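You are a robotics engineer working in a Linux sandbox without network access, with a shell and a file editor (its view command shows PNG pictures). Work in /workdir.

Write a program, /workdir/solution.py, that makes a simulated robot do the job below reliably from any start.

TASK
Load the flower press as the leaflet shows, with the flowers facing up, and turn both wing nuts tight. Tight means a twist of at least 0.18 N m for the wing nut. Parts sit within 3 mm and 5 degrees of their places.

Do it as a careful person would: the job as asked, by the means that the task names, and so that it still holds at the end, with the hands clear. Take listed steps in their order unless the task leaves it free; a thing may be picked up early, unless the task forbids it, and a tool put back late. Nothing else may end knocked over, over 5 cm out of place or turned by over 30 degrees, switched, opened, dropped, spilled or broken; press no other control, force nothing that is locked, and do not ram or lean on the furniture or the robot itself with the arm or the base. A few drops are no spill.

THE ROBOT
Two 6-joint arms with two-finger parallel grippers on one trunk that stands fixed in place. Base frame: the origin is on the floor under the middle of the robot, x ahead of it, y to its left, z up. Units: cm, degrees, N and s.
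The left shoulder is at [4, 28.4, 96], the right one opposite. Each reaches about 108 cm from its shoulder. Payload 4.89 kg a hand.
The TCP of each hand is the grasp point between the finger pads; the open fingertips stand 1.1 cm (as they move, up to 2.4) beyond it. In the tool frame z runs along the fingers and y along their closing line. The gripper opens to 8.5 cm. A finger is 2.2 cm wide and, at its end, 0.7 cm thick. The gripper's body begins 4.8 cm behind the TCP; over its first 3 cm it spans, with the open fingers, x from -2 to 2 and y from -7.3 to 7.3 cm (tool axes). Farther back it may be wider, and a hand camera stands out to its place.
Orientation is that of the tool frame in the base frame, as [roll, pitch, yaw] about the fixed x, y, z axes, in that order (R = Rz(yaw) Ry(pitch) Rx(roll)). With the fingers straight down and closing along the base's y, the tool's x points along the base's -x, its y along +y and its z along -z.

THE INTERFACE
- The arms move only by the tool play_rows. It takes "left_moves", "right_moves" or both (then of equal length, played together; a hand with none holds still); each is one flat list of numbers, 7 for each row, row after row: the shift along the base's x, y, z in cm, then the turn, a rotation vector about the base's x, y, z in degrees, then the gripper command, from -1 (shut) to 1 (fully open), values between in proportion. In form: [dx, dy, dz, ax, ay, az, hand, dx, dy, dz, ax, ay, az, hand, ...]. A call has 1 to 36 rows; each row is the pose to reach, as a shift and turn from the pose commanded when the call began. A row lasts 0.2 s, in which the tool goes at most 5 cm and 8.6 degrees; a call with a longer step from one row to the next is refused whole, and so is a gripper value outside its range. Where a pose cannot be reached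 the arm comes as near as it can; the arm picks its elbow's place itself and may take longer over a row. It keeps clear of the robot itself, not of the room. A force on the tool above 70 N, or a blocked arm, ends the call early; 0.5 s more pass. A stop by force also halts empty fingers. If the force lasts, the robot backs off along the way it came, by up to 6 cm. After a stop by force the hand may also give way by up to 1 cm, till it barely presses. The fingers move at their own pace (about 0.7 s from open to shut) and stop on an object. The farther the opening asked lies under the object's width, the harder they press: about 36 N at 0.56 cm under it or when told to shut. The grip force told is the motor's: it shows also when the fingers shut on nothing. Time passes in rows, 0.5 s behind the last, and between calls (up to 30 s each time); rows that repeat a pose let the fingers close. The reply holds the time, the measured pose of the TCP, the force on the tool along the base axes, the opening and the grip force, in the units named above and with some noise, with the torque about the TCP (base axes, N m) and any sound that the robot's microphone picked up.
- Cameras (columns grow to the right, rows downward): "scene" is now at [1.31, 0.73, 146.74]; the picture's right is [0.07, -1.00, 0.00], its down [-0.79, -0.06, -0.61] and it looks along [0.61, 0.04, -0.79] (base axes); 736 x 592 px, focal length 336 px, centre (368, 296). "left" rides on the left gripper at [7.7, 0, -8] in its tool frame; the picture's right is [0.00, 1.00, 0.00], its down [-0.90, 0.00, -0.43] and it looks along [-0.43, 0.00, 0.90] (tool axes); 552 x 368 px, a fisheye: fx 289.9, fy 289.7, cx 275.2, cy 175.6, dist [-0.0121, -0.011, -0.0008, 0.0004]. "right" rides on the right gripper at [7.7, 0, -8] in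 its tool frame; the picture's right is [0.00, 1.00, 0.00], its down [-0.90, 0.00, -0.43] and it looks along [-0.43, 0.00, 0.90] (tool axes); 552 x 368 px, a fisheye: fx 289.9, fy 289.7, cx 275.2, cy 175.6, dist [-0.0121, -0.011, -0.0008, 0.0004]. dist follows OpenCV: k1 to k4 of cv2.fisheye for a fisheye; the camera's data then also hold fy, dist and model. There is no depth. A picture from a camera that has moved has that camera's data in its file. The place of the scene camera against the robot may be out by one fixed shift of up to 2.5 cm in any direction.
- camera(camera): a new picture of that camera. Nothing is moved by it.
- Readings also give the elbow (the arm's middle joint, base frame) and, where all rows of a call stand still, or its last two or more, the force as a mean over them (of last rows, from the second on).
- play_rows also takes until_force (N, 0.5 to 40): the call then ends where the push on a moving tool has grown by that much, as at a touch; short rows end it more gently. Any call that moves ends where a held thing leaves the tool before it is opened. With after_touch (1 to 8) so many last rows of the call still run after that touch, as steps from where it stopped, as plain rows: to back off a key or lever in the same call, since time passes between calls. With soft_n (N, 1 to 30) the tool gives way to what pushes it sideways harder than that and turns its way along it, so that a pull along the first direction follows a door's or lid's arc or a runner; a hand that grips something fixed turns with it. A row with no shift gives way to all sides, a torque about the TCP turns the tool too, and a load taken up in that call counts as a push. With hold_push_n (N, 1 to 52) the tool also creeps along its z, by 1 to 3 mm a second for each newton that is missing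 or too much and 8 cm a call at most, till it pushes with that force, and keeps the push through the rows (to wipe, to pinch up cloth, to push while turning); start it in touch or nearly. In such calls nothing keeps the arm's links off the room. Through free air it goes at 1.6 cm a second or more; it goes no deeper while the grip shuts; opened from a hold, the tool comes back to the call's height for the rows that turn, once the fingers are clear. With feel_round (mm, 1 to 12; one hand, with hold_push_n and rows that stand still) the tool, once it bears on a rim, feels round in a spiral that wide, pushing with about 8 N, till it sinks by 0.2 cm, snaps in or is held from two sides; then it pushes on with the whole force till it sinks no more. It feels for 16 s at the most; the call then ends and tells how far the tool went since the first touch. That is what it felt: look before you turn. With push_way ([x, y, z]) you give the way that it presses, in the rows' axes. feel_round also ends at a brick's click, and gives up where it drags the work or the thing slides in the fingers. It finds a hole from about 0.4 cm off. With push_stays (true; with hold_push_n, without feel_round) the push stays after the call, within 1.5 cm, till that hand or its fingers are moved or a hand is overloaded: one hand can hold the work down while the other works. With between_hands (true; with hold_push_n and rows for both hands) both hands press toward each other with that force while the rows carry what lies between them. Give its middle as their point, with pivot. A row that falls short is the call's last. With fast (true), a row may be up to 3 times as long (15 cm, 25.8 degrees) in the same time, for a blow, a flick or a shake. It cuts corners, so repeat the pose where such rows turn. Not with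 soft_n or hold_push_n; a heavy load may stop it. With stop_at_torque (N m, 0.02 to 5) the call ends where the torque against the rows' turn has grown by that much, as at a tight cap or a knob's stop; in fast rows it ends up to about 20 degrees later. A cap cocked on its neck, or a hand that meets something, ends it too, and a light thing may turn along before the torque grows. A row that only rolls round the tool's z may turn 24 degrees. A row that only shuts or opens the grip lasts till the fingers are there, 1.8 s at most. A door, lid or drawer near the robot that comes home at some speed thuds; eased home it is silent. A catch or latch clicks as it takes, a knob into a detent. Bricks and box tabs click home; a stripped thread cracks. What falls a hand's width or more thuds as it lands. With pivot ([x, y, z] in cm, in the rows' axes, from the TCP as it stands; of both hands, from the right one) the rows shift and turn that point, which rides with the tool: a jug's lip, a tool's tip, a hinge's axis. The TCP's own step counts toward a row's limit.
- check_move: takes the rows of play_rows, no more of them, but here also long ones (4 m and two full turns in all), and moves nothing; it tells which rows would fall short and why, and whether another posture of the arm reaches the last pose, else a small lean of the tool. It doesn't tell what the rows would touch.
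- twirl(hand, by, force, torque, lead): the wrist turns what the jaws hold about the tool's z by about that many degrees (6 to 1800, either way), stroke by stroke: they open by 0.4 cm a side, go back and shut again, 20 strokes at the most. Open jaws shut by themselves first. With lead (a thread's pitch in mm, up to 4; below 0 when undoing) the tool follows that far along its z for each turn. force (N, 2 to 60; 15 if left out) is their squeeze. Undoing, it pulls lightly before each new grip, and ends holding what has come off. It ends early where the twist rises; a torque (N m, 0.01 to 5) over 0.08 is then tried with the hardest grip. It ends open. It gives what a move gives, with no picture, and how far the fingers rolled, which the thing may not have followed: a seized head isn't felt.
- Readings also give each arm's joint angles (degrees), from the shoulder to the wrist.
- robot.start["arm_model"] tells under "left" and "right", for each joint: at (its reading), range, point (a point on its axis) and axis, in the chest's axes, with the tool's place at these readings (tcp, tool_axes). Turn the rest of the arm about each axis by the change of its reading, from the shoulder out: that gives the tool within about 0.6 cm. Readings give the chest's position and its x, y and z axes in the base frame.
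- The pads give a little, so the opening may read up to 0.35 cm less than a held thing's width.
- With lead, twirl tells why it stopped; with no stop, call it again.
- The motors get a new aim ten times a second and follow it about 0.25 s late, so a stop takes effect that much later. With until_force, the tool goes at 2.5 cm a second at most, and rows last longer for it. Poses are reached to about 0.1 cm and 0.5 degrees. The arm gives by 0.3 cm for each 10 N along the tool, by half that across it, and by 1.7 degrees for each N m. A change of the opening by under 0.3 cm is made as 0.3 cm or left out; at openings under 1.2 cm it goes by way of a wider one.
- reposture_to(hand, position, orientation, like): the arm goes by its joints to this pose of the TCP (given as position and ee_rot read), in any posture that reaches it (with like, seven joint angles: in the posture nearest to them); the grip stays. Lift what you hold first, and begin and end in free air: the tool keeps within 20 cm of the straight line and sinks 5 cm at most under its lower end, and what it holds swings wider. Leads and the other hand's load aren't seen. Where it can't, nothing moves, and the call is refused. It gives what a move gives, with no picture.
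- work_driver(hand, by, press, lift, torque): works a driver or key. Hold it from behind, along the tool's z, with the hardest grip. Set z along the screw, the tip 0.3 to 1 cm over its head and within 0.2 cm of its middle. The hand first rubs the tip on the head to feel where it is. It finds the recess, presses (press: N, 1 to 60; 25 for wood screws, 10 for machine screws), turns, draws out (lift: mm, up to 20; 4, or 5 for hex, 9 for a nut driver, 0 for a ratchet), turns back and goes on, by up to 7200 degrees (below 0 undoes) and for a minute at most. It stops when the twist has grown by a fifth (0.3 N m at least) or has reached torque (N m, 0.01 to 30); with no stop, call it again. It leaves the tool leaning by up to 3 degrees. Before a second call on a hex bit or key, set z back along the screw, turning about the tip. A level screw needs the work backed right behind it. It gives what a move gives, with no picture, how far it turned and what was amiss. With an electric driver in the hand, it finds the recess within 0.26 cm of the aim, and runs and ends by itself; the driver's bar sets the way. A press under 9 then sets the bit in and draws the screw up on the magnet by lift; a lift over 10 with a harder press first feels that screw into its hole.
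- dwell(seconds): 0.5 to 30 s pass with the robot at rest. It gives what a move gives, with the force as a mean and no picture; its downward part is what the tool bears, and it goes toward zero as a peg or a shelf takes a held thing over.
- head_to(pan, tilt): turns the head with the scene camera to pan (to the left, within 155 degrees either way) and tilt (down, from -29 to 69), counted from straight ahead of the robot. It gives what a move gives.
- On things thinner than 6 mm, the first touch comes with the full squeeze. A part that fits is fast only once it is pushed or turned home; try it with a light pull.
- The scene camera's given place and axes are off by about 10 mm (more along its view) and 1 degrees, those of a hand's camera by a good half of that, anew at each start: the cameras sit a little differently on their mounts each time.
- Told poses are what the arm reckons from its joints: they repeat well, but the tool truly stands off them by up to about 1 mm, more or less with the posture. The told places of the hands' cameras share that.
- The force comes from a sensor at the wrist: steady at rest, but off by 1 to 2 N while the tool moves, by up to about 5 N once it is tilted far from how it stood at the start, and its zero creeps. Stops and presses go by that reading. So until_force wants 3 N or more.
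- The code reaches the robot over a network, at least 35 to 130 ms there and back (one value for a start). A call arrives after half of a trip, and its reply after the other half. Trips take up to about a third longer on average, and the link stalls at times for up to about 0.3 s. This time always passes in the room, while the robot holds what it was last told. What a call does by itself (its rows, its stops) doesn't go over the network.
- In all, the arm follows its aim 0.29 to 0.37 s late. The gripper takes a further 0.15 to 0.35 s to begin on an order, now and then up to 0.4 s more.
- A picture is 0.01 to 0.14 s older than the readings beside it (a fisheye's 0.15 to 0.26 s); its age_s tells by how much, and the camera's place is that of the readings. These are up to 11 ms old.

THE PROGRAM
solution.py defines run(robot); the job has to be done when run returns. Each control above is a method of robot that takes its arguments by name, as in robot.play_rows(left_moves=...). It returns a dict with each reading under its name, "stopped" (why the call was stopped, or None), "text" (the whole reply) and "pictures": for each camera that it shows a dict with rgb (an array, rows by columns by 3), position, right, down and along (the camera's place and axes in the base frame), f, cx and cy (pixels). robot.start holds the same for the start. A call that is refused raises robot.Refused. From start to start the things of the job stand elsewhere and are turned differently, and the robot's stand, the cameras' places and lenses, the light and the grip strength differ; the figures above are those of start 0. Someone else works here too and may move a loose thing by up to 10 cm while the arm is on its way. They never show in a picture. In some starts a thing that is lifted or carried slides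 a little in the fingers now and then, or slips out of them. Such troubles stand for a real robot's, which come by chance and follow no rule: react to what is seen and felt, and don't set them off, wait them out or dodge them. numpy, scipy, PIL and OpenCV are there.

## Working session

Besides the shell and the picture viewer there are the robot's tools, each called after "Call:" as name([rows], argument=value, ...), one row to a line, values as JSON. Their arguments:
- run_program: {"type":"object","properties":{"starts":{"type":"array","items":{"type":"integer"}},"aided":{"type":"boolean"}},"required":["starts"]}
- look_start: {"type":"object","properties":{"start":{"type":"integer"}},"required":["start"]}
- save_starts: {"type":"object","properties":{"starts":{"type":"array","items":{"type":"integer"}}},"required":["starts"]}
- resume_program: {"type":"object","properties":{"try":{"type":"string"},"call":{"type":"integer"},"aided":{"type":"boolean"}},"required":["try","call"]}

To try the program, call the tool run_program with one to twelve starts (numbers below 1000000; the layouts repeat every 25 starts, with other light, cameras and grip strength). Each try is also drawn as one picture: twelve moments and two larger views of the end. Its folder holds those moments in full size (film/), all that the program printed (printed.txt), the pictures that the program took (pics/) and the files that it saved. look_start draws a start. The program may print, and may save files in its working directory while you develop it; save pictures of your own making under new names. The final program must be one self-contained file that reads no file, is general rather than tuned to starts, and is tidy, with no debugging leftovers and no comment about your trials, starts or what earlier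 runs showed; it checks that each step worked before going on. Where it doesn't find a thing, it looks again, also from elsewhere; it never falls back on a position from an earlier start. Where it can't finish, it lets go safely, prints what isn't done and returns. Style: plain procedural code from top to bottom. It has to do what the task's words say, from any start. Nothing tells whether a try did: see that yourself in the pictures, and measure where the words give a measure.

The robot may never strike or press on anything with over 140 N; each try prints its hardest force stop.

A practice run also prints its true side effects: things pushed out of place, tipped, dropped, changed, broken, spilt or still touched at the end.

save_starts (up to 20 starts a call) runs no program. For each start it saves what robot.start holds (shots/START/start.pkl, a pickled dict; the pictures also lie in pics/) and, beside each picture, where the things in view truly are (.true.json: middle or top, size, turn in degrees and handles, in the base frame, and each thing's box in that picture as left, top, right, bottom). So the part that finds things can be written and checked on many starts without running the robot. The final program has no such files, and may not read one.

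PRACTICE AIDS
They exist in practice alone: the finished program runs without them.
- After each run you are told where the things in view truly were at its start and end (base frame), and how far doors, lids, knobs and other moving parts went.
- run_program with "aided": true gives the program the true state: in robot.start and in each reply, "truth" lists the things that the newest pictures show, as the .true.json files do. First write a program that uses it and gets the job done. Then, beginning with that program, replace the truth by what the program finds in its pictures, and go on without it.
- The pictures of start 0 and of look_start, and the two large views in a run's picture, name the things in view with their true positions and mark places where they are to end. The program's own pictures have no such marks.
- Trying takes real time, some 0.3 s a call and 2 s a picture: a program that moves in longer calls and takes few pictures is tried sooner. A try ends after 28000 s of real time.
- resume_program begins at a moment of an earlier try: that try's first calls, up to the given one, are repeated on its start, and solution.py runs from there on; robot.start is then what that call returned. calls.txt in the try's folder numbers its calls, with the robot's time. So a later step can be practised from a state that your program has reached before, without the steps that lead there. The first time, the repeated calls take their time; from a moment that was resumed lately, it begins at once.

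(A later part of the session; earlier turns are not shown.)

```bash
cd /workdir; cat src/i_nuts.py src/z_run.py src/dev.py; cat x_drop.py x_feel.py resume.py ed.py
```

```text
# ---------------------------------------------------------------- the wing nuts

WING_SPREAD, HUB_SPREAD, CLEAR_OF_WINGS = 2.0, 3.0, 4.8


def sight_nut(hand, nut):
    """Measures how a nut stands or lies from three sides; False if it is not near its place."""
    near = carried(nut.pose, Z * 0.8)
    views = look_round(hand, near, yaw_ahead(hand, near), (-110, 110, 0))
    centre = pinpoint(views, nut_spots, near)
    if centre is None:
        return give_up_on(nut)
    pose, share = nut_pose(views, centre)
    if share < 0.6:
        return give_up_on(nut)
    nut.pose = pose
    if abs(underside(nut) - W.top) < 0.3:
        nut.pose = shift(Z * (W.top - underside(nut))) @ pose
    survey_obstacles()
    return True


def nut_in_hand(view, guess):
    """The held nut's pose and how well it matches; it can only have slid along the pads."""
    windows = nut_windows([view], carried(guess, Z * 0.8))
    slides = [shift(view.tool[:3, 0] * slide) @ guess for slide in np.arange(-0.8, 0.81, 0.04)]
    return max(((pose, nut_overlap(windows, pose)) for pose in slides), key=lambda found: found[1])


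def wing_frame(wing):
    """A frame in the middle of a wing, with x toward its tip and z into its face; the nut's y is up."""
    along, across = np.array([0.447 * wing, 0, 0.894]), np.array([0.894 * wing, 0, -0.447])
    frame = shift(1.7 * along + 0.615 * across)
    frame[:3, :3] = np.array([along, np.cross(-Y, along), -Y]).T
    return frame


def over_floor(grasp, floor):
    """The grasp drawn back along the fingers as far as keeps their tips off the floor, and how far that is."""
    lowest = min(carried(grasp, fingers(width))[:, 2].min() for width in (WING_WIDTH, WING_SPREAD))
    back = max(0.0, (floor + 0.06 - lowest) / -grasp[2, 2])
    return grasp @ shift(-Z * back), back


def wing_grasps(nut):
    """Grasps of a lying nut by a wing's edges, slanted so that it can be stood up: cost, hand and grasp."""
    plans = [(np.inf, None, None)]
    for slant, wing in product((20, 25, 15), SIDES):
        corner = nut.pose @ wing_frame(wing) @ shift((-0.6, 0, 0.25))
        grasp, back = over_floor(corner @ twist(-Y * slant) @ shift((1.1, 0, -tip(WING_WIDTH))), underside(nut))
        cost = abs(slant - 20) / 5 + 3 * back
        plans += [(cost + grip_cost(hand, nut, grasp, WING_SPREAD), hand, grasp) for hand in HANDS if back < 0.5]
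    return plans


def hub_grasp(nut, yaw, tilt=0.0):
    """The tool's pose for a grip from above on two flats of a standing nut's hub."""
    return nut.pose @ shift(Z * (0.28 + abs(sind(tilt)))) @ down(yaw, tilt) @ shift(-Z * tip(HUB_FLATS))


def hub_grasps(nut):
    """Grasps of a standing nut's hub beside the wings: cost, hand and the heading against the wings."""
    return [(grip_cost(hand, nut, hub_grasp(nut, yaw), HUB_SPREAD) + wrist_cost(hand, hub_grasp(nut, yaw)), hand, yaw)
            for hand, yaw in product(HANDS, (-22.5, 22.5, 157.5, 202.5))]


def plan_standing(nut):
    """The best way to take a lying nut and set it on its hub: cost, hand, grasp and goal."""
    best = np.inf, None, None, None
    places = free_places("nut", [twist(Z * yaw) @ twist(X * 22) for yaw in range(0, 360, 30)], but=nut)
    for cost, hand, grasp in sorted(wing_grasps(nut), key=lambda plan: plan[0]):
        cost += hand != W.worker
        if cost < best[0] - 0.5:
            there, goal = best_place(hand, nut, inv(grasp) @ nut.pose, places, WING_SPREAD)
            best = cheapest([best, (cost + there, hand, grasp, goal)])
    return best


def plan_shifting(nut):
    """The best way to take a nut from above, to bring it to a freer place: cost, hand, grasp, opening, width."""
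    plans = []
    for hand, wing, yaw, tilt in product(HANDS, SIDES, (0, 180), (0, -12, 12)):
        if tilt_of(nut.pose) < 15:
            grasp, spread, width = hub_grasp(nut, yaw + 22.5 * wing, tilt), HUB_SPREAD, HUB_FLATS
        else:
            middle = nut.pose @ wing_frame(wing)
            grasp = level(place(middle), yaw_of(middle)) @ shift((0.6, 0, -0.45)) @ down(yaw, tilt) @ shift(-Z * tip(WING_WIDTH))
            grasp, spread, width = over_floor(grasp, underside(nut))[0], WING_SPREAD, WING_WIDTH
            grasp = grasp if middle[2, 3] > carried(grasp, Z * tip(WING_WIDTH))[2] else None
        if grasp is not None:
            cost = abs(tilt) / 6 + (hand != W.worker) + max(0, 1 + underside(nut) - carried(nut.pose, (1.3 * wing, 0, 1.2))[2])
            plans.append((cost + grip_cost(hand, nut, grasp, spread, 4), hand, grasp, spread, width))
    return cheapest(plans + [(np.inf,) + (None,) * 4])


def plan_turning(hand, side):
    """The easiest half turn, and a little more, for a hand over a bolt: cost and the heading at its end."""
    poses = [shift(bolt(side, BOLT_TOP + 2.6)) @ down(yaw) for yaw in range(0, 360, 10)]
    costs = np.array([strain_at(hand, pose) + wrist_cost(hand, pose) for pose in poses] * 2)
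    wrists = [np.nan if posture(hand, pose) is None else posture(hand, pose)[0][5] for pose in poses] * 2
    return cheapest((costs[low:low + 21].max() if np.abs(np.diff(wrists[low:low + 21])).max() < 90 else np.inf, 10 * low)
                    for low in range(36))


def plan_threading(nut, side):
    """The best way to bring a standing nut to a bolt: cost, hand and the grasp's heading against the wings."""
    there = {hand: plan_turning(hand, side)[0] + (hand != W.worker) for hand in HANDS}
    return cheapest((cost + there[hand], hand, yaw) for cost, hand, yaw in hub_grasps(nut))


def turn_about(hand, axis, angle, lead=0.0, **options):
    """Turns the hand about a vertical axis, sinking by the lead for each clockwise turn."""
    steps = np.linspace(0, angle, int(abs(angle) / (24 if "fast" in options else 8)) + 2)[1:]
    return play(hand, [shift(Z * lead * step / 360) @ about(axis, step) @ W.aim[hand] for step in steps], **options)


def upward_force(hand):
    play(hand, [W.aim[hand]], rest=2)
    return W.reply[hand + "_force"][2]


def ease_off(hand):
    """Lets the arm stand where it is without pushing or pulling."""
    move(hand, shift(Z * (measured(hand)[2, 3] - W.aim[hand][2, 3])) @ W.aim[hand])


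def thread_nut(hand, side, yaw):
    """Sets the held nut on a bolt and turns it till a light pull shows that the thread has caught."""
    low = plan_turning(hand, side)[1]
    for aside in tries_round(0.2):
        line_up(hand, level(aside + (side * BOLT_X, 0, BOLT_TOP + 0.5), low + 185 - yaw - yaw_of(W.base)))
        free = upward_force(hand)
        if lift(hand, -1.1, step=0.1, until_force=4):
            axis = place(measured(hand) @ W.held.grip)
            turn_about(hand, axis, -185, hold_push_n=5)
            ease_off(hand)
            lift(hand, 0.35, step=0.1)
            if upward_force(hand) < free - 1.8:
                lift(hand, -0.35, step=0.1)
                wings = yaw_of(measured(hand) @ W.held.grip) - yaw_of(W.base)
                W.nuts[side] = SimpleNamespace(hand=hand, wings=wings, turned=185.0)
                W.base = shift((axis - bolt(side, 0)) * (0.5, 0.5, 0)) @ W.base
                W.held, W.spread = None, CLEAR_OF_WINGS
                let_go(hand, Z * 2)
                survey_obstacles()
                return
        lift(hand, 2.5, step=1.0)
    raise Trouble("the nut's thread does not catch")


def start_nut(side):
    """One go at getting a nut onto a bolt's thread; False if it only got nearer."""
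    nut = find_small("nut")
    hand = getattr(nut, "hand", None) or nearer_hand(place(nut.pose))
    if not sight_nut(hand, nut):
        return False
    standing = tilt_of(nut.pose) < 15
    plan = plan_threading(nut, side) if standing else plan_standing(nut)
    shifting = plan[0] > 9
    plan = cheapest([plan, plan_shifting(nut)]) if shifting else plan
    if np.isinf(plan[0]):
        give_up_on(nut)
        raise Trouble("the nut is out of reach")
    nut.hand = plan[1]
    if nut.hand != hand:
        return False
    if len(plan) == 5:
        take(hand, nut, *plan[2:])
        set_down(hand)
    elif not standing:
        grasp, goal = plan[2:]
        take(hand, nut, grasp, WING_SPREAD, WING_WIDTH, approach=-grasp[:3, 2])
        set_down(hand, goal, retreat=Z * 0.7 - 2.5 * (goal @ inv(nut.grip))[:3, 2])
        nut.pose = shift(place(goal) * (1, 1, 0) + Z * W.top)
    else:
        take(hand, nut, hub_grasp(nut, plan[2]), HUB_SPREAD, HUB_FLATS)
        thread_nut(hand, side, plan[2])
        return True
    return False


def pinch_wings(side, low):
    """Grips a fitted nut by the faces of its wings, as far back as the turning range allows; gives the room to turn."""
    nut = W.nuts[side]
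    room = 15 + (yaw_of(W.base) + nut.wings - low - 15) % 180
    hub = max(BOLT_TOP - 0.1 - PITCH * nut.turned / 360, stack_height() + WASHER[2]) + HUB_HEIGHT
    pose = shift(bolt(side, hub + 0.2 + tip(WING_THICK))) @ down(low + room)
    if norm(place(pose) - place(W.aim[nut.hand])) > 3:
        travel(nut.hand, shift(Z * 3) @ pose, CLEAR_OF_WINGS)
        settle(nut.hand, shift(Z * 2) @ pose)
    else:
        turn_about(nut.hand, place(W.aim[nut.hand]), (low + room - swing_and_yaw(W.aim[nut.hand])[1] + 60) % 360 - 60, fast=True)
    if move(nut.hand, pose, step=0.4, until_force=6):
        raise Trouble("the fingers met something at the nut")
    free = W.reply[nut.hand + "_ft_torque"][2]
    set_opening(nut.hand, 0.0)
    if not holding(nut.hand, WING_THICK + 0.2, 0.35):
        raise Trouble("the fingers did not get hold of the wings")
    return room, free


def turn_nut(side, angle, **options):
    """Turns a pinched nut clockwise and keeps count; True if its twist ended that early."""
    nut = W.nuts[side]
    before = swing_and_yaw(measured(nut.hand))[1]
    try:
        return turn_about(nut.hand, place(W.aim[nut.hand]), -angle, PITCH, **options)
    finally:
        turned = (before - swing_and_yaw(measured(nut.hand))[1] + 60) % 360 - 60
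        nut.wings, nut.turned = nut.wings - turned, nut.turned + turned


def run_down(side):
    """Turns a nut down its thread, half a turn at a time, till it bears on its washer."""
    hand = W.nuts[side].hand
    low = plan_turning(hand, side)[1]
    for _ in range(18):
        room, _ = pinch_wings(side, low)
        stopped = turn_nut(side, room, stop_at_torque=0.1)
        set_opening(hand, CLEAR_OF_WINGS)
        if stopped:
            lift(hand, 4)
            return True
    raise Trouble("the nut does not come down on its washer")


def tighten(side):
    """Turns a nut in small steps, pressing the press down so that it can't turn along, till the twist is reached."""
    hand = W.nuts[side].hand
    sight_base(hand)
    low = plan_turning(hand, side)[1]
    for _ in range(6):
        room, free = pinch_wings(side, low)
        play(hand, [W.aim[hand]], rest=6, hold_push_n=20)
        twists = []
        while room > 0 and max(twists, default=0) < TIGHT and opening(hand) < 0.85:
            step = 5 if twists[-1:] > [0.12] or not twists else 8
            turn_nut(side, step, rest=4, hold_push_n=20)
            twists.append(W.reply[hand + "_ft_torque"][2] - free)
            room -= step
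        ease_off(hand)
        set_opening(hand, CLEAR_OF_WINGS)
        if max(twists, default=0) > TIGHT * (0.75 if room > 0 else 1):
            lift(hand, 4)
            return True
    raise Trouble("the nut does not get tight")


# ---------------------------------------------------------------- the job

def begin(robot):
    W.robot, W.reply = robot, robot.start
    W.arm = {hand: learn_arm(hand) for hand in HANDS}
    W.aim = {hand: measured(hand) for hand in HANDS}
    W.width = {hand: FULL_OPEN for hand in HANDS}
    W.mount = {hand: np.zeros(6) for hand in HANDS}
    W.worker, W.held, W.spread = "right", None, FULL_OPEN
    W.top, W.base, W.astray = 75.0, None, False
    W.loose, W.racks, W.pegs = [], [], []
    W.stack, W.way, W.washers, W.nuts = [], 0, [], {}
    W.missed, W.duds = [], []
    W.obstacles = [box(np.eye(4), (400, 400, W.top + 26))]


def recover():
    """After a step has gone wrong: puts down what is still held and takes the hand clear."""
    hand, thing = W.worker, W.held
    if thing is not None and holding(hand, thing.width):
        with suppress(Trouble):
            lift(hand, 4)
        with suppress(Trouble):
            set_down(hand)
    if W.held is not None:
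        thing.lost = True
        thing.grip = inv(measured(hand)) @ level(place(measured(hand)) * (1, 1, 0) + Z * W.top, yaw_of(measured(hand) @ thing.grip))
    with suppress(Trouble):
        ease_off(hand)
        let_go(hand)
        if W.astray:
            search_base(hand)


def persist(step, argument, goes=14):
    """Repeats a step till it says that it is done."""
    reason = "it got no further"
    for _ in range(goes):
        try:
            if step(argument):
                return
        except Trouble as trouble:
            reason = str(trouble)
            print("Trying again:", reason)
            recover()
    raise Trouble(reason)


def run(robot):
    begin(robot)
    steps = [(f"loading layer {count} ({kind})", load_layer, kind) for count, kind in enumerate(ORDER, 1)]
    steps += [("fitting a washer", fit_washer, side) for side in SIDES]
    for side in SIDES:
        steps += [("starting a nut", start_nut, side), ("running a nut down", run_down, side)]
    steps += [("tightening a nut", tighten, side) for side in (1, -1, 1)]
    try:
        survey()
        while steps:
            persist(*steps[0][1:])
            steps.pop(0)
    except Trouble as trouble:
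        print(f"Stopped: {trouble}. Not done: {', '.join(name for name, _, _ in steps)}.")
    for hand in HANDS:
        with suppress(Trouble):
            park(hand)


# ==== DEV HARNESS ====
import pickle, functools, time, copy
D = SimpleNamespace(n=0, truth={}, ctx=[], calls=0, step=0, skip=0, last=99)
def _r(a, n=2): return np.round(np.asarray(a, float), n).tolist()
def _pose(p): return f"{_r(place(p))} y{yaw_of(p):.2f} t{tilt_of(p):.1f}"
import builtins
def print(*a):
    builtins.print(*a, file=open('log.txt', 'a'))
    if str(a[0]).startswith('Stopped'): builtins.print(str(a[0])[:110])
def log(*a): print(f"[{D.calls} p{D.n}]", *a)
def state(): return {k: v for k, v in vars(W).items() if k not in ('robot', 'reply')}
class Spy:
    def __init__(s, robot): s.r = robot; s.start = robot.start; s.Refused = robot.Refused
    def __getattr__(s, name):
        def call(**kw):
            t0 = time.time(); r = getattr(s.r, name)(**kw); D.calls += 1
            open('trace.txt', 'a').write(f"{D.calls} {time.time() - t0:.1f}s {r.get('clock')} {'/'.join(D.ctx[-2:])} {[(k, len(v) // 7 if k.endswith('moves') else v) for k, v in kw.items()]} " + ' '.join(f"{r.get(W.worker + '_' + k)}" for k in ('position', 'ee_rot', 'force', 'ft_torque', 'gripper_width', 'gripper_force')) + f" {(r.get('stopped') or '')[:60]}\n")
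            if 'truth' in r: D.truth = r['truth']
            if r.get('stopped') and 'asked' not in r['stopped']: log('STOP', r['stopped'][:160])
            for l in r.get('text', '').split('\n'):
                if 'out of reach' in l or 'sound' in l or 'heard' in l: log('NOTE', l[:200])
            if name == 'camera':
                D.n += 1
                pickle.dump(dict(pic=r['pictures'][kw['camera']], hand=kw['camera'], reply={k: v for k, v in W.reply.items() if k not in ('pictures', 'truth')},
                                 truth=r.get('truth'), ctx=list(D.ctx), W=pickle.dumps(state())), open(f'p{D.n:03d}.pkl', 'wb'))
            return r
        return call
def near(name, p):
    c = [t for t in D.truth if name in t['name']]
    if not c: return 'no truth'
    t = min(c, key=lambda t: norm(np.array(t['centre']) - p)); return f"T{t['centre']} y{t['yaw']} t{t['tilt']}"
def wrap(name, show=None):
    f = globals().get(name)
    if f is None: return
    @functools.wraps(f)
    def g(*a, **k):
        D.ctx.append(name)
        try: r = f(*a, **k)
        finally: D.ctx.pop()
        if show:
            m = show(r, *a, **k)
            if m: log(name, m)
        return r
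    globals()[name] = g
def tn(k): return {'plate': 'press plate', 'nut': 'wing nut'}.get(k, k)
wrap('survey', lambda r: f"{[(c.kind, _r(place(c.pose)[:2], 1)) for c in W.loose]} base {_pose(W.base)}")
wrap('calibrate', lambda r, h: f"{h} top {r:.2f} mount {_r(W.mount[h])}")
wrap('sight_card', lambda r, h, c, g: f"{h} {c.kind} {r} {_pose(c.pose)} {near(tn(c.kind), place(c.pose))}")
wrap('spot_card', lambda r, c, *a: f"{c.kind} {r} {_pose(c.pose)} {near(tn(c.kind), place(c.pose))}")
wrap('press_flat', lambda r, h, p: f"{r} {_r(p)}")
wrap('fit_base', lambda r, v, p, *a: None if a else f"{_pose(r[0])} q{r[1]:.2f} {near('press base', place(p))}")
_cg = check_grip
def check_grip(v):
    g = W.held.grip; _cg(v); r = W.held.grip
    log('check_grip', f"{W.held.kind} d{_r(place(r) - place(g))} {_r(turn_of(r @ inv(g)), 1)} world {_pose(v.tool @ r)} {near(tn(W.held.kind), place(v.tool))}")
wrap('take', lambda r, h, t, *a, **k: f"{h} {t.kind} w{opening(h)} f{W.reply[h + '_gripper_force']} tilt {tilt_of(W.aim[h]):.0f} q{_r(W.reply[h + '_joint angles'], 0)}")
wrap('find_small', lambda r, k: f"{[(c.kind, _r(place(c.pose), 1)) for c in W.loose]}")
wrap('sight_washer', lambda r, h, c, y: f"{h} {r} {_pose(c.pose)} {near('washer', place(c.pose))}")
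wrap('nut_pose', lambda r, v, c: f"{_pose(r[0])} mid{_r(carried(r[0], Z * .94))} roll {np.degrees(np.arcsin(r[0][2, 0])):.0f} q{r[1]:.2f} {near('wing nut', c)}")
wrap('nut_in_hand', lambda r, *a: f"q{r[1]:.2f}")
wrap('plan_standing', lambda r, n: f"{r[0]:.1f} {r[1]}" + ('' if r[3] is None else f" goal {_pose(r[3])}"))
wrap('plan_shifting', lambda r, n: f"{r[0]:.1f} {r[1]}")
wrap('plan_threading', lambda r, n, s: f"{r}")
wrap('upward_force', lambda r, h: f"{r} z{measured(h)[2, 3]:.2f} nut {_pose(measured(h) @ W.held.grip)}")
wrap('thread_washer', lambda r, h, *a: f"done {near('washer', place(measured(h)))}")
wrap('turn_nut', lambda r, s, a, **k: f"{s} {r} turned {W.nuts[s].turned:.0f} T{W.reply[W.worker + '_ft_torque'][2]} w{opening(W.worker)} {_r(place(measured(W.worker)))}" + (f" {near('wing nut', bolt(s, 6))} {near('press base', bolt(s, 6))}" if D.truth else ''))
wrap('pinch_wings', lambda r, s, l: None if 'tighten' not in D.ctx else f"room {r[0]:.0f} free {r[1]}")
for _n in ('search_card', 'sight_base', 'thread_card', 'confirm_card', 'measure_base', 'sight_nut', 'thread_nut', 'set_down'): wrap(_n)
wrap('recover', lambda r: 'recovered')
for _n in ('load_layer', 'fit_washer', 'start_nut', 'run_down', 'tighten'): wrap(_n, lambda r, k: f"{k} -> {r} at {W.reply.get('clock')}")
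_persist = persist
def persist(step, argument, **k):
    D.step += 1
    if D.step < D.skip: return
    pickle.dump(state(), open(f'w{D.step:02d}_{D.calls:04d}_{step.__name__}.pkl', 'wb'))
    _persist(step, argument, **k)
    if D.step >= D.last: raise Trouble('end of test')
_run = run
def run(robot):
    t0 = time.time()
    try: _run(Spy(robot))
    finally:
        log('real time', round(time.time() - t0), 'cpu', round(time.process_time()))
D.last=10; D.dropped=set()
_take=take
def take(hand,thing,*a,**k):
    _take(hand,thing,*a,**k)
    if not hasattr(D,'rng'): D.rng=np.random.default_rng(int(abs(W.robot.start['pictures']['scene']['position'][0])*1000)+SEED)
    r=D.rng
    if D.step in D.dropped: return
    D.dropped.add(D.step)
    if r.random()>{'washer':.8,'nut':.5}.get(thing.kind,.45): return
    for _ in range(20):
        f=r.choice([r.uniform(0,.3),r.uniform(.2,.7),r.uniform(.7,1.05)],p=[.4,.35,.25]); p=measured(hand)
        to=place(p)+f*(place(W.base)-place(p))*(1,1,0); to[2]=W.top+r.uniform(9,12)+2*(f>.5)
        g=shift(to)@twist(Z*r.uniform(-70,70)*min(1,2*f))@axes(p)@twist(Y*r.uniform(-8,8))
        try: rows=route(hand,g,W.width[hand]); break
        except Trouble: rows=None
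    if not rows or np.isinf(strain(hand,g)): return
    play(hand,rows); log('DROP',thing.kind,round(f,2),_pose(g@thing.grip))
    w=W.width[hand]
    with suppress(Trouble): set_opening(hand,thing.width+1.2)
    set_opening(hand,w)
    raise Trouble('dropped on purpose')
SEED=0
def tr(name): return [t for t in D.truth if t['name']==name]
def _run(robot):
    begin(robot); D.truth=robot.start['truth']; h='right'; r=np.random.default_rng(int(abs(robot.start['pictures']['scene']['position'][0])*1000))
    pl=tr('press plate')[0]; W.board=level((*pl['centre'][:2],75),pl['yaw'])@shift((-26.5,4.1,0))
    b=tr('press base')[0]; W.base=level((*b['centre'][:2],75),b['yaw'])
    W.loose=[SimpleNamespace(kind='nut',pose=shift(np.array(t['centre'])-Z*.8)) for t in tr('wing nut')]+[SimpleNamespace(kind='plate',pose=W.board@shift((26.5,-4.1,1)))]; fixed=list(W.loose); survey_obstacles()
    spot=carried(W.board,(14,-12,0)); by=yaw_of(W.board)
    def now(name,c): return min(tr(name),key=lambda t:norm(np.array(t['centre'])-c))
    w=SimpleNamespace(kind='washer',pose=level(carried(W.board,(22.5,-12,.8)),by),lost=False)
    flat=r.random()<.5
    side=min(SIDES,key=lambda s:bolt(s,0)[1]); tilt=-45 if flat else -35
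    def pick(w,tilt):
        yaw=cheapest((strain_at(h,w.pose@twist(Z*y)@washer_grip(tilt),3),y) for y in np.arange(22.5,360,45))[1]
        w.pose=w.pose@twist(Z*yaw); take(h,w,w.pose@washer_grip(tilt),3.0,2.05)
    pick(w,-35)
    if flat:
        set_down(h,level(spot,yaw_of(w.pose))); look(h); t=now('washer',spot); w.pose=level((*t['centre'][:2],75),t['yaw']); pick(w,-45)
    yaw=cheapest((strain_at(h,level(bolt(side,5),y)@washer_grip(tilt),3),y) for y in range(0,360,30))[1]
    for i in range(14):
        off=ring(36)[r.integers(36)]*r.choice([.1,.2,.3]); push=r.choice([4,8]); wide=r.choice([3,5])
        over=level(bolt(side,BOLT_TOP+.4)+off,yaw)@inv(W.held.grip)
        travel(h,shift(Z*1.5)@over); settle(h,over); check_grip(look(h)); over=level(bolt(side,BOLT_TOP+.4)+off,yaw)@inv(W.held.grip); settle(h,over); z0=measured(h)[2,3]; p0=place(measured(h))
        t=lift(h,-1.0,step=.06,until_force=4); z1=measured(h)[2,3]; m=f"flat {flat} off {norm(off):.1f} push {push} wide {wide} touch {t} {z0-z1:.2f}"
        if t:
            c0=W.reply['clock']; W.reply=W.robot.play_rows(right_moves=[0,0,0,0,0,0,2*W.width[h]/8.5-1]*2,hold_push_n=float(push),feel_round=float(wide),push_way=[0,0,-1]); W.aim[h]=measured(h)
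            m+=f" sank {z0-measured(h)[2,3]:.2f} moved {_r((place(measured(h))-p0+off)[:2])} {W.reply['clock']-c0:.0f}s F{W.reply[h+'_force']} w{opening(h)} {W.reply['stopped']}"
            if i<2: log(W.reply['text'][:700])
        look(h); tt=now('washer',bolt(side,5)); log('RES',m,tt['centre'][2],tt['tilt'])
        move(h,shift(Z*(z0+1-measured(h)[2,3]))@W.aim[h],step=.3)
"""resume.py RUN STEP [LAST] [extra.py]: builds solution.py that goes on from that step of that run."""
import sys,glob,base64,os,pickle
d=sorted(glob.glob(f'runs/{sys.argv[1]}*'))[0]; f=glob.glob(f'{d}/w{int(sys.argv[2]):02d}_*.pkl')[0]; calls=int(os.path.basename(f).split('_')[1])
last=int(sys.argv[3]) if len(sys.argv)>3 else 99
open('extra.py','w').write(f'''
import base64
D.skip, D.last, D.calls = {int(sys.argv[2])}, {last}, {calls}
def begin(robot):
    vars(W).update(pickle.loads(base64.b64decode({base64.b64encode(open(f,'rb').read())!r})))
    W.robot, W.reply = robot, robot.start
    survey_obstacles()
def survey(): pass
'''+(open(sys.argv[4]).read() if len(sys.argv)>4 else ''))
os.system('./build.sh extra.py'); print('try',os.path.basename(d),'call',calls)
def sub(f,a,b):
    f='/workdir/src/'+f+'.py'; s=open(f).read(); assert s.count(a)==1,(f,a,s.count(a)); open(f,'w').write(s.replace(a,b))
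def redo(f,name,new):
    import re
    f='/workdir/src/'+f+'.py'; s=open(f).read(); m=re.search(r'^def '+name+r'\(.*?(?=^\S|\Z)',s[:],re.S|re.M)
    m=re.search(r'^def '+name+r'\(.*\n(?:(?:[ \t].*)?\n)*',s,re.M); open(f,'w').write(s[:m.start()]+(new.strip('\n')+'\n\n\n' if new else '')+s[m.end():])
```

```bash
cd /workdir; cat x_flat2.py; ls runs | tail -15; cat t_dry.py; cat dry.py
```

```text
def tr(name): return [t for t in D.truth if t['name']==name]
def _run(robot):
    begin(robot); D.truth=robot.start['truth']; h='right'; r=np.random.default_rng(int(abs(robot.start['pictures']['scene']['position'][0])*1000))
    pl=tr('press plate')[0]; W.board=level((*pl['centre'][:2],75),pl['yaw'])@shift((-26.5,4.1,0))
    b=tr('press base')[0]; W.base=level((*b['centre'][:2],75),b['yaw'])
    W.loose=[SimpleNamespace(kind='nut',pose=shift(np.array(t['centre'])-Z*.8)) for t in tr('wing nut')]+[SimpleNamespace(kind='plate',pose=W.board@shift((26.5,-4.1,1)))]; fixed=list(W.loose); survey_obstacles()
    spot=carried(W.board,(14,-12,0)); by=yaw_of(W.board)
    def now(name,c): return min(tr(name),key=lambda t:norm(np.array(t['centre'])-c))
    w=SimpleNamespace(kind='washer',pose=level(carried(W.board,(22.5,-12,.8)),by+90+22.5),lost=False)
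    take(h,w,w.pose@washer_grip(0),3.2,2.05)
    set_down(h,level(spot,0)); W.loose=list(fixed); survey_obstacles(); look(h); c=np.array(now('washer',spot)['centre'])
    combos=[(t,b,a) for t in (-45,-30,-15,0) for b in (0.1,0.25) for a in (1.25,1.9)]
    for i in list(r.permutation(16))+list(r.permutation(16))[:6]:
        tilt,bear,ask=combos[i]
        p=np.array([*c[:2],75])+r.uniform(-.08,.08,3)*(1,1,0)
        cost,yaw=cheapest((strain_at(h,level(p,y)@washer_grip(tilt),3)+r.uniform(0,1.5),y) for y in r.uniform(0,360,30))
        g=level(p,yaw)@washer_grip(tilt); rel=(yaw-now('washer',c)['yaw'])%45-22.5
        try:
            travel(h,shift(Z*3)@g,2.9); settle(h,shift(Z*1.2)@g); f0=W.reply[h+'_force'][2]
            t=move(h,shift(-Z*.4)@g,step=.15,until_force=4); z=measured(h)[2,3]
            lift(h,-bear); f1=W.reply[h+'_force'][2]; set_opening(h,ask); m=f"tilt {tilt} bear {bear} ask {ask} rel {rel:.0f} touch {t} F {f1-f0:.1f} {W.reply[h+'_force'][2]-f0:.1f} rise {measured(h)[2,3]-z:.2f} w{opening(h)} f{W.reply[h+'_gripper_force']}"
            ok=holding(h,2.05,.3)
            if ok:
                try:
                    set_opening(h,1.25); lift(h,1.0); a=W.aim[h]; move(h,shift((-8,4,1))@a@twist(Z*10)); move(h,a); look(h); ok=holding(h,2.05,.3); t=now('washer',c); m+=f" | w{opening(h)} {t['centre'][2]} t{t['tilt']}"
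                    move(h,shift((spot-c)*(1,1,0)+Z*.5)@g)
                except Trouble as e: ok=False; m+=' | LOST'
            log('RES',ok,m)
        except Trouble as e: log('ERR',e)
        with suppress(Trouble): set_opening(h,3.3)
        lift(h,2); look(h); c=np.array(now('washer',c)['centre'])
        if norm(c-spot)>9: break
037_start209
037_start210
037_start211
038_start0
038_start25
038_start33
038_start50
038_start58
038_start8
039_start0
039_start25
039_start33
039_start34
039_start8
039_start9
"""Dry run over layouts; with R as first argument the nuts lie at random places."""
exec(open('dry.py').read())
import traceback
class Ref(Exception): pass
Fake.Refused=Ref
def look(hand): return SimpleNamespace(hand=hand,tool=measured(hand),pose=measured(hand)@shift(CAMERA),covers=[])
def fit(views,pose,*a,**k): return pose,1.0
def fit_base(view,pose,*a): return pose,1.0
def kind_of(v,pose,size,c=0): return min(W.loose,key=lambda c:norm(place(c.pose)-place(pose))).kind
def holding(*a): return True
def check_grip(v): pass
def pinpoint(views,f,near): return near
def nut_pose(views,c):
    n=min(loose('nut'),key=lambda n:norm(place(n.pose)-c)); return n.pose,1.0
_lift=lift
def lift(hand,h,**o):
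    _lift(hand,h,**o); return o.get("until_force")==4 and h==-1.1
UF=[0]
def upward_force(h): UF[0]-=4; return UF[0]
_tn=turn_nut
def turn_nut(side,a,**o):
    _tn(side,a,**o); W.reply[W.worker+'_ft_torque']=[0,0,0.5]; return W.nuts[side].turned>700
_pw=pinch_wings
def pinch_wings(*a): return _pw(*a)[0],0
def cards_seen(hand,views,c): O.append(f'cal{hand[0]}{len(views)}'); return [(v,0,0) for v in views]
def adjust(h,s): return W.loose
_take=take
def take(hand,thing,grasp,*a,**k):
    O.append(f"{thing.kind[:3]}:{hand[0]}"+(f"t{tilt_of(grasp):.0f}" if tilt_of(grasp)>1 else '')+(('W' if a[1]<1.1 else 'H') if thing.kind=='nut' else '')); _take(hand,thing,grasp,*a,**k)
def give_up_on(t): W.duds.append(place(t.pose)); return False
def recover():
    O.append('!')
    if W.held is not None: raise
def print(*a,**k):
    if a[0]=='Trying again:': O.append('('+a[1][-22:]+')')
    else: sys.stdout.write(' '.join(map(str,a))+'\n'); sys.stdout.flush()
def why(hand,pose):
    f=posture(hand,pose)
    if f is None: return 'unreachable'
    a,fe=f; balls=np.vstack([carried(pose,HAND_BALLS[:,:3]),fe]); room=gaps(balls,W.obstacles)-np.append(HAND_BALLS[:,3],7.0)
    return a.round(0).tolist(),'room',float(room.min().round(1)),int(room.argmin()),'apart',float(norm((balls-W.arm[other(hand)].root)[:,:2],axis=1).min().round(0)),round(float(strain(hand,pose)),1)
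bf=lambda p: carried(inv(W.board),place(p)).round(1)
def go(s,rand=False):
    global O,B,th
    th,B,cards,base=layout(s%25); O=[]; t0=time.time(); rng=np.random.default_rng(s)
    for c in cards: c.lost=False
    W.loose=cards; W.base=base; lay_out_board()
    try:
        if rand: W.stack=list(ORDER); W.loose=[]; W.washers=[-1,1]; survey_obstacles()
        else:
            for h in HANDS: calibrate(h)
            O=O[::3]
            for k in ORDER: persist(load_layer,k)
            for x in (22.5,30.5): W.loose.append(SimpleNamespace(kind='washer',pose=shift(carried(B,(x,-12,.8))),lost=False))
        for t in th:
            if t['name']=='wing nut':
                c,yaw=np.array(t['centre'][:2]),t['yaw']
                while rand:
                    c=np.array(t['centre'][:2])+rng.uniform(-7,7,2); yaw=rng.uniform(0,360)
                    if gaps(np.array([[*c,75.5]]),things_on_board())[0]>2.6 and abs(carried(inv(W.board),(*c,75))[1])<15: break
                if t['tilt']<45: p=level((*c,75),yaw)
                else: p=level((*c,75.72),yaw)@twist(X*90)@twist(Z*rng.choice([-19,19,0]))@shift(-Z*.94)
                W.loose.append(SimpleNamespace(kind='nut',pose=p,lost=False))
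        assert len(loose('nut'))==2
        survey_obstacles()
        if not rand:
            for side in SIDES: persist(fit_washer,side)
        for side in SIDES: persist(start_nut,side); persist(run_down,side); O.append('/%.1f'%plan_turning(W.nuts[side].hand,side)[0])
        for side in SIDES: persist(tighten,side)
        for h in HANDS: park(h)
    except Exception as e: O=O[:24]+['FAIL '+repr(e)+' '+' < '.join(f.name for f in traceback.extract_tb(e.__traceback__)[::-1][:7])]
    print(s,' '.join(O),f'rows {W.robot.rows} calls {W.robot.calls} {time.time()-t0:.0f}s')
if __name__=='__main__' and len(sys.argv)>1:
    for s in sys.argv[1:]:
        if s!='R': go(int(s),sys.argv[1]=='R')
"""Dry run: perfect kinematics, vision answers with the belief."""
import pickle,json,time,sys,os
exec(open('final.py').read())
class Fake:
    def __init__(s,st): s.start=st; s.rows=0; s.calls=0; s.state={k:v for k,v in st.items() if k!='pictures'}
    def play_rows(s,**kw):
        for h in HANDS:
            if h+'_moves' in kw:
                r=np.array(kw[h+'_moves']).reshape(-1,7); p=W.aim[h]; q=shift(place(p)+r[-1,:3])@twist(r[-1,3:6])@axes(p)
                prev=np.zeros(7)
                for x in r:
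                    assert norm(x[:3]-prev[:3])<=5.001*(3 if kw.get('fast') else 1),(x,prev)
                    a=norm(turn_of(twist(x[3:6])@twist(-prev[3:6]))); assert a<=8.601*(3 if kw.get('fast') else 1) or (a<=24 and norm(x[:3]-prev[:3])<.05),(a,x,prev); prev=x
                s.state[h+'_position']=place(q).tolist(); s.state[h+'_ee_rot']=Rotation.from_matrix(q[:3,:3]).as_euler('xyz',degrees=True).tolist()
                s.state[h+'_gripper_width']=(r[-1,6]+1)*4.25; s.rows+=len(r)
        s.calls+=1
        return dict(s.state,stopped=None,text='')
def layout(s):
    st=pickle.load(open(f'shots/{s}/start.pkl','rb')); th={}
    for c in ['scene','left','right']:
        for t in json.load(open(f'shots/{s}/pics/000_{c}.true.json'))['things']: th[(t['name'],tuple(t['centre']))]=t
    begin(Fake(st)); th=list(th.values())
    pl=[t for t in th if t['name']=='press plate'][0]; B=level((*pl['centre'][:2],75),pl['yaw'])@shift((-26.5,4.1,0))
    cards=[SimpleNamespace(kind=k,pose=B@shift((x,y,1)),merit=1) for k,x,y in [('plain',-26.5,-12.5),('pink',-26.5,-4.1),('plain',-26.5,4.3),('yellow',-26.5,12.7),('plate',26.5,-4.1),('blue',26.5,4.3),('plain',26.5,12.7)]]
    b=[t for t in th if t['name']=='press base'][0]
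    return th,B,cards,level((*b['centre'][:2],75),b['yaw'])
def replay(path, mount=None):
    s=pickle.load(open(path,'rb')); vars(W).update(pickle.loads(s['W'])); W.reply=s['reply']
    if mount is not None: W.mount[s['hand']]=np.array(mount)
    v=make_view(s['pic'],s['hand']); v.rgb=s['pic']['rgb']; v.truth=s['truth']; v.hand=s['hand']; v.ctx=s['ctx']; return v
```

```bash
cd /workdir; d=$(ls -d runs/* | tail -1); echo $d; ls $d; for f in $(ls runs/04[0-9]*/log.txt | tail -4); do echo $f; grep -v check_grip $f | cut -c1-260 | head -12; done
```

```text
runs/039_start9
calls.txt
film
film.png
log.txt
p001.pkl
pics
printed.txt
solution.py
trace.txtls: cannot access 'runs/04[0-9]*/log.txt': No such file or directory
```

```bash
cd /workdir; cat runs/038*/log.txt runs/038*/printed.txt 2>/dev/null| grep -E "RES" | grep "ask 1.9" | sed 's/.*RES//' | sort | cut -c1-150 | head -70; echo; cat runs/039_start8/log.txt | grep -v check_grip | cut -c1-900 | head -12
```

```text
 False tilt -15 bear 0.1 ask 1.9 rel 12 touch True F 2.6 6.4 rise 0.20 w1.49 f0.2
 False tilt -15 bear 0.1 ask 1.9 rel 20 touch True F 3.3 7.1 rise 0.19 w1.63 f3.2
 False tilt -15 bear 0.25 ask 1.9 rel -22 touch True F 4.1 8.5 rise 0.19 w1.67 f3.2
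 False tilt -15 bear 0.25 ask 1.9 rel -22 touch True F 5.2 8.0 rise 0.15 w1.73 f3.6
 False tilt -15 bear 0.25 ask 1.9 rel 12 touch True F 5.6 9.7 rise 0.16 w1.57 f2.0
 False tilt -30 bear 0.1 ask 1.9 rel 15 touch True F 2.0 2.5 rise 0.06 w1.96 f1.1
 False tilt -30 bear 0.1 ask 1.9 rel 19 touch True F 2.5 3.8 rise 0.05 w1.87 f0.4
 False tilt -30 bear 0.1 ask 1.9 rel 21 touch True F 3.5 6.2 rise 0.20 w1.73 f2.8
 False tilt -30 bear 0.25 ask 1.9 rel -22 touch True F 5.1 8.9 rise 0.15 w1.85 f7.9 | LOST
 False tilt -30 bear 0.25 ask 1.9 rel 20 touch True F 4.7 10.0 rise 0.19 w1.57 f1.4
 False tilt -45 bear 0.1 ask 1.9 rel -16 touch True F 2.8 6.8 rise 0.15 w1.73 f3.5
 False tilt -45 bear 0.1 ask 1.9 rel 15 touch True F 2.7 3.0 rise 0.04 w2.08 f16.8 | LOST
 False tilt -45 bear 0.25 ask 1.9 rel -21 touch True F 5.1 7.5 rise 0.02 w1.89 f0.0
 False tilt 0 bear 0.1 ask 1.9 rel -16 touch True F 3.0 6.7 rise 0.21 w1.92 f0.1
 False tilt 0 bear 0.1 ask 1.9 rel 13 touch True F 2.5 7.5 rise 0.18 w1.88 f0.0
 False tilt 0 bear 0.1 ask 1.9 rel 20 touch True F 2.5 6.6 rise 0.18 w1.97 f0.2
 False tilt 0 bear 0.1 ask 1.9 rel 20 touch True F 3.2 7.3 rise 0.20 w1.92 f1.4
 False tilt 0 bear 0.1 ask 1.9 rel 3 touch True F 2.3 8.1 rise 0.23 w1.57 f0.1
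 False tilt 0 bear 0.1 ask 1.9 rel 8 touch True F 3.3 6.4 rise 0.18 w1.92 f0.9
 False tilt 0 bear 0.25 ask 1.9 rel -20 touch True F 6.5 9.1 rise 0.22 w1.56 f0.1
 False tilt 0 bear 0.25 ask 1.9 rel -3 touch True F 4.1 6.7 rise 0.13 w1.96 f1.3
 False tilt 0 bear 0.25 ask 1.9 rel -3 touch True F 6.7 7.6 rise 0.05 w1.97 f2.5
 False tilt 0 bear 0.25 ask 1.9 rel 12 touch True F 6.3 8.0 rise 0.17 w2.0 f0.6
 False tilt 0 bear 0.25 ask 1.9 rel 13 touch True F 4.8 10.7 rise 0.24 w1.57 f0.8
 False tilt 0 bear 0.25 ask 1.9 rel 3 touch True F 5.7 8.2 rise 0.14 w1.92 f1.4
 True tilt -15 bear 0.1 ask 1.9 rel -5 touch True F 3.1 4.3 rise 0.04 w2.05 f4.9 | w2.05 75.9 t0
 True tilt -30 bear 0.1 ask 1.9 rel -1 touch True F 2.1 3.1 rise 0.03 w2.05 f4.2 | w2.05 75.9 t0
 True tilt -30 bear 0.1 ask 1.9 rel -3 touch True F 3.2 4.2 rise 0.04 w2.05 f4.1 | w2.05 75.9 t0
 True tilt -30 bear 0.1 ask 1.9 rel 1 touch True F 3.4 4.3 rise 0.04 w2.04 f4.9 | w2.04 75.9 t0
 True tilt -30 bear 0.25 ask 1.9 rel -3 touch True F 6.3 6.7 rise 0.04 w2.03 f15.3 | w2.03 75.8 t0
 True tilt -45 bear 0.1 ask 1.9 rel -1 touch True F 2.8 2.9 rise 0.03 w2.03 f35.3 | w2.03 76.0 t0
 True tilt -45 bear 0.1 ask 1.9 rel -4 touch True F 1.9 3.0 rise 0.02 w2.04 f30.8 | w2.04 75.9 t0
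 True tilt -45 bear 0.1 ask 1.9 rel -4 touch True F 2.3 3.3 rise 0.03 w2.05 f4.8 | w2.05 75.9 t0
 True tilt -45 bear 0.1 ask 1.9 rel -6 touch True F 1.6 1.7 rise 0.03 w2.05 f26.6 | w2.05 75.9 t0
 True tilt -45 bear 0.25 ask 1.9 rel -1 touch True F 6.2 6.6 rise 0.01 w2.04 f31.1 | w2.04 75.8 t0
 True tilt -45 bear 0.25 ask 1.9 rel -3 touch True F 5.6 7.3 rise 0.05 w2.03 f36.0 | w2.03 75.8 t0
 True tilt -45 bear 0.25 ask 1.9 rel -4 touch True F 5.0 7.5 rise 0.02 w2.04 f32.9 | w2.04 75.8 t1
 True tilt -45 bear 0.25 ask 1.9 rel 12 touch True F 4.7 7.5 rise 0.05 w2.05 f36.5 | w2.05 75.8 t0

[7 p0] take right washer w2.05 f38.9 tilt 35 q[-0.0, 61.0, 0.0, 45.0, 73.0, 77.0, 18.0]
[20 p1] take right washer w2.05 f39.1 tilt 45 q[25.0, 46.0, 0.0, 88.0, 132.0, 135.0, -87.0]
[27 p2] STOP stopped in row 2 (right hand): it sank and bears again, or is held from two sides; the commanded pose is now the measured one
[27 p2] clock: 65.2
left_position: [43.96, 63.96, 116.04]
left_ee_rot: [179.9, -0.1, -140.2]
left_force: [0.3, -0.4, -0.1]
left_mean force: [0.36, -0.47, 0.08]
left_ft_torque: [0.06, 0.04, 0.01]
left_gripper_width: 8.53
left_gripper_force: 0.0
left_joint angles: [-47.8, -9.9, 0.0, 96.4, 86.4, 90.1, -8.0]
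```

```bash
cd /workdir; grep -l "slipped" runs/*/printed.txt runs/*/log.txt 2>/dev/null; for f in runs/*start106/printed.txt; do echo $f; grep -n -B3 -A3 "slipped" $f | cut -c1-220 | head -60; done
```

```text
runs/039_start25/printed.txt
runs/039_start34/printed.txt
runs/039_start8/printed.txt
runs/032_start106/printed.txt
```

```bash
cd /workdir; grep -h RES runs/039*/log.txt | cut -c1-210 | head -32; cat t_w.py; cat show.py
```

```text
[30 p3] RES flat True off 0.3 push 4 wide 5 touch True 0.10 sank 4.13 moved [-0.07, 0.43] 15s F[-0.1, 0.4, -1.1] w2.05 stopped in row 2 (right hand): it sank and bears again, or is held from two sides; the comm
[38 p5] RES flat True off 0.1 push 8 wide 3 touch True 0.48 sank 1.17 moved [-0.0, 0.09] 2s F[-0.3, 0.2, -1.0] w0.73 stopped in row 2 (right hand): the held thing left the tool; the commanded pose is now the me
[14 p2] RES flat False off 0.3 push 8 wide 3 touch True 0.46 sank 4.60 moved [0.05, -0.18] 10s F[2.6, 0.0, 1.9] w2.04 stopped in row 2 (right hand): it sank and bears again, or is held from two sides; the comma
[22 p4] RES flat False off 0.3 push 4 wide 5 touch True 0.39 sank 4.56 moved [-0.07, -0.2] 13s F[1.7, 0.1, 1.5] w2.04 stopped in row 2 (right hand): it sank and bears again, or is held from two sides; the comma
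[30 p6] RES flat False off 0.3 push 8 wide 3 touch True 0.44 sank 4.59 moved [-0.06, -0.37] 10s F[2.2, -0.3, 1.9] w2.04 stopped in row 2 (right hand): it sank and bears again, or is held from two sides; the com
[38 p8] RES flat False off 0.2 push 4 wide 5 touch True 0.45 sank 4.58 moved [-0.18, -0.25] 9s F[1.8, 0.3, 1.9] w2.04 stopped in row 2 (right hand): it sank and bears again, or is held from two sides; the comma
[46 p10] RES flat False off 0.2 push 4 wide 5 touch True 0.48 sank 4.59 moved [-0.04, 0.42] 12s F[1.5, -0.3, 1.5] w2.04 stopped in row 2 (right hand): it sank and bears again, or is held from two sides; the com
[54 p12] RES flat False off 0.3 push 4 wide 3 touch True 0.43 sank 4.55 moved [-0.1, 0.08] 13s F[1.1, -0.2, 1.7] w2.04 stopped in row 2 (right hand): it sank and bears again, or is held from two sides; the comm
[61 p14] RES flat False off 0.1 push 4 wide 5 touch False 0.98 80.9 2
[72 p16] RES flat False off 0.3 push 8 wide 3 touch True 0.45 sank 4.56 moved [0.1, 0.2] 8s F[1.7, -0.5, 1.8] w2.04 stopped in row 2 (right hand): it sank and bears again, or is held from two sides; the command
[80 p18] RES flat False off 0.3 push 8 wide 3 touch True 0.43 sank 4.54 moved [-0.06, 0.02] 8s F[1.6, -1.0, 2.0] w2.04 stopped in row 2 (right hand): it sank and bears again, or is held from two sides; the comm
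[87 p20] RES flat False off 0.1 push 4 wide 3 touch False 1.00 80.9 6
[96 p22] RES flat False off 0.3 push 8 wide 5 touch True 0.14 sank 4.30 moved [0.21, -0.32] 12s F[1.9, 0.3, 1.5] w2.04 stopped in row 2 (right hand): it sank and bears again, or is held from two sides; the comm
[105 p24] RES flat False off 0.2 push 4 wide 3 touch True 0.22 sank 4.34 moved [0.18, -0.18] 12s F[0.9, -1.0, 1.7] w2.04 stopped in row 2 (right hand): it sank and bears again, or is held from two sides; the co
[114 p26] RES flat False off 0.3 push 8 wide 5 touch True 0.17 sank 4.29 moved [0.11, -0.43] 9s F[2.4, -0.4, 2.0] w2.04 stopped in row 2 (right hand): it sank and bears again, or is held from two sides; the com
[122 p28] RES flat False off 0.1 push 8 wide 3 touch True 0.14 sank 4.26 moved [0.08, -0.46] 10s F[1.8, -0.5, 2.6] w2.04 stopped in row 2 (right hand): it sank and bears again, or is held from two sides; the co
[27 p3] RES flat True off 0.3 push 8 wide 5 touch True 0.33 sank 1.87 moved [-0.01, 0.08] 7s F[0.7, -1.4, -1.5] w1.28 stopped in row 2 (right hand): the held thing left the tool; the commanded pose is now the m
[28 p3] RES flat True off 0.3 push 8 wide 3 touch True 0.35 sank 4.84 moved [-0.05, 0.2] 9s F[-1.0, -0.6, 0.2] w2.05 stopped in row 2 (right hand): it sank and bears again, or is held from two sides; the comman
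[36 p5] RES flat True off 0.1 push 8 wide 3 touch True 0.36 sank 4.83 moved [0.16, -0.05] 10s F[-1.0, -1.1, 1.0] w2.05 stopped in row 2 (right hand): it sank and bears again, or is held from two sides; the comm
[44 p7] RES flat True off 0.3 push 8 wide 3 touch True 0.39 sank 4.85 moved [0.01, -0.01] 8s F[-0.2, -0.2, 0.9] w2.05 stopped in row 2 (right hand): it sank and bears again, or is held from two sides; the comma
[52 p9] RES flat True off 0.3 push 4 wide 3 touch True 0.37 sank 4.85 moved [-0.08, -0.13] 10s F[-0.3, -0.9, 0.3] w2.05 stopped in row 2 (right hand): it sank and bears again, or is held from two sides; the com
[60 p11] RES flat True off 0.2 push 8 wide 3 touch True 0.36 sank 4.86 moved [-0.22, -0.07] 9s F[-0.6, -0.1, -0.2] w2.05 stopped in row 2 (right hand): it sank and bears again, or is held from two sides; the co
[70 p13] RES flat True off 0.1 push 4 wide 3 touch True 0.39 sank 4.83 moved [-0.11, 0.11] 8s F[-0.7, -0.5, 0.5] w2.05 stopped in row 2 (right hand): it sank and bears again, or is held from two sides; the comm
[78 p15] RES flat True off 0.3 push 8 wide 3 touch True 0.33 sank 4.82 moved [-0.04, -0.14] 9s F[-0.3, -0.4, 1.2] w2.05 stopped in row 2 (right hand): it sank and bears again, or is held from two sides; the com
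[87 p17] RES flat True off 0.3 push 4 wide 5 touch True 0.36 sank 4.82 moved [0.12, -0.15] 10s F[-0.2, -0.7, 0.2] w2.05 stopped in row 2 (right hand): it sank and bears again, or is held from two sides; the com
[94 p19] RES flat True off 0.2 push 4 wide 3 touch False 0.98 80.8 0
[102 p21] RES flat True off 0.2 push 4 wide 5 touch True 0.45 sank 1.31 moved [0.1, -0.2] 6s F[-1.6, -1.8, 1.1] w0.81 stopped in row 2 (right hand): it sank and bears again, or is held from two sides; the comma
exec(open('dry.py').read())
import glob
ims=[]
for a in sys.argv[1:]:
    run,n=a.split(':'); f=sorted(glob.glob(f'runs/*_start{run}/p{int(n):03d}.pkl'))[-1]; v=replay(f); K=4
    im=v.rgb[...,::-1].copy(); im[np.isnan(v.tint[...,0]),2]|=64
    im=cv2.resize(im,None,fx=K,fy=K,interpolation=cv2.INTER_CUBIC)
    g=W.held.grip; check_grip(v)
    for p,c in ((v.tool@g,(255,0,0)),(v.tool@W.held.grip,(0,255,0))):
        for q in project(v,carried(p,washer_outline(carried(inv(p),place(v.pose)))[:,0])): cv2.circle(im,tuple(int(t) for t in (q+.5)*K),1,c,-1)
    for q in crossings(v,v.tool@W.held.grip,washer_outline,.1).pixels: cv2.circle(im,tuple(int(t) for t in (q+.5)*K),2,(0,0,255),-1)
    u,w=(project(v,place(v.tool@g))*K).astype(int); ims.append(im[w-180:w+180,u-200:u+200]); print(a,(place(W.held.grip)-place(g)).round(2))
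while len(ims)%4: ims.append(ims[0]*0)
cv2.imwrite('m.png',np.vstack([np.hstack(ims[i:i+4]) for i in range(0,len(ims),4)]))
import sys,pickle,cv2,numpy as np
# show.py run cols scale n...
run,cols,sc=sys.argv[1],int(sys.argv[2]),float(sys.argv[3]); ims=[]
import glob
d=sorted(glob.glob(f'runs/{run}*'))[0]
for n in sys.argv[4:]:
    s=pickle.load(open(f'{d}/p{int(n):03d}.pkl','rb')); im=s['pic']['rgb'][...,::-1].copy()
    im=cv2.resize(im,None,fx=sc,fy=sc,interpolation=cv2.INTER_CUBIC if sc>1 else cv2.INTER_AREA)
    cv2.putText(im,f"{n} {s['hand']} {'/'.join(s['ctx'][-2:])}",(4,14),0,0.45,(0,255,0),1); ims.append(im)
while len(ims)%cols: ims.append(np.zeros_like(ims[0]))
cv2.imwrite('m.png',np.vstack([np.hstack(ims[i:i+cols]) for i in range(0,len(ims),cols)]))
```

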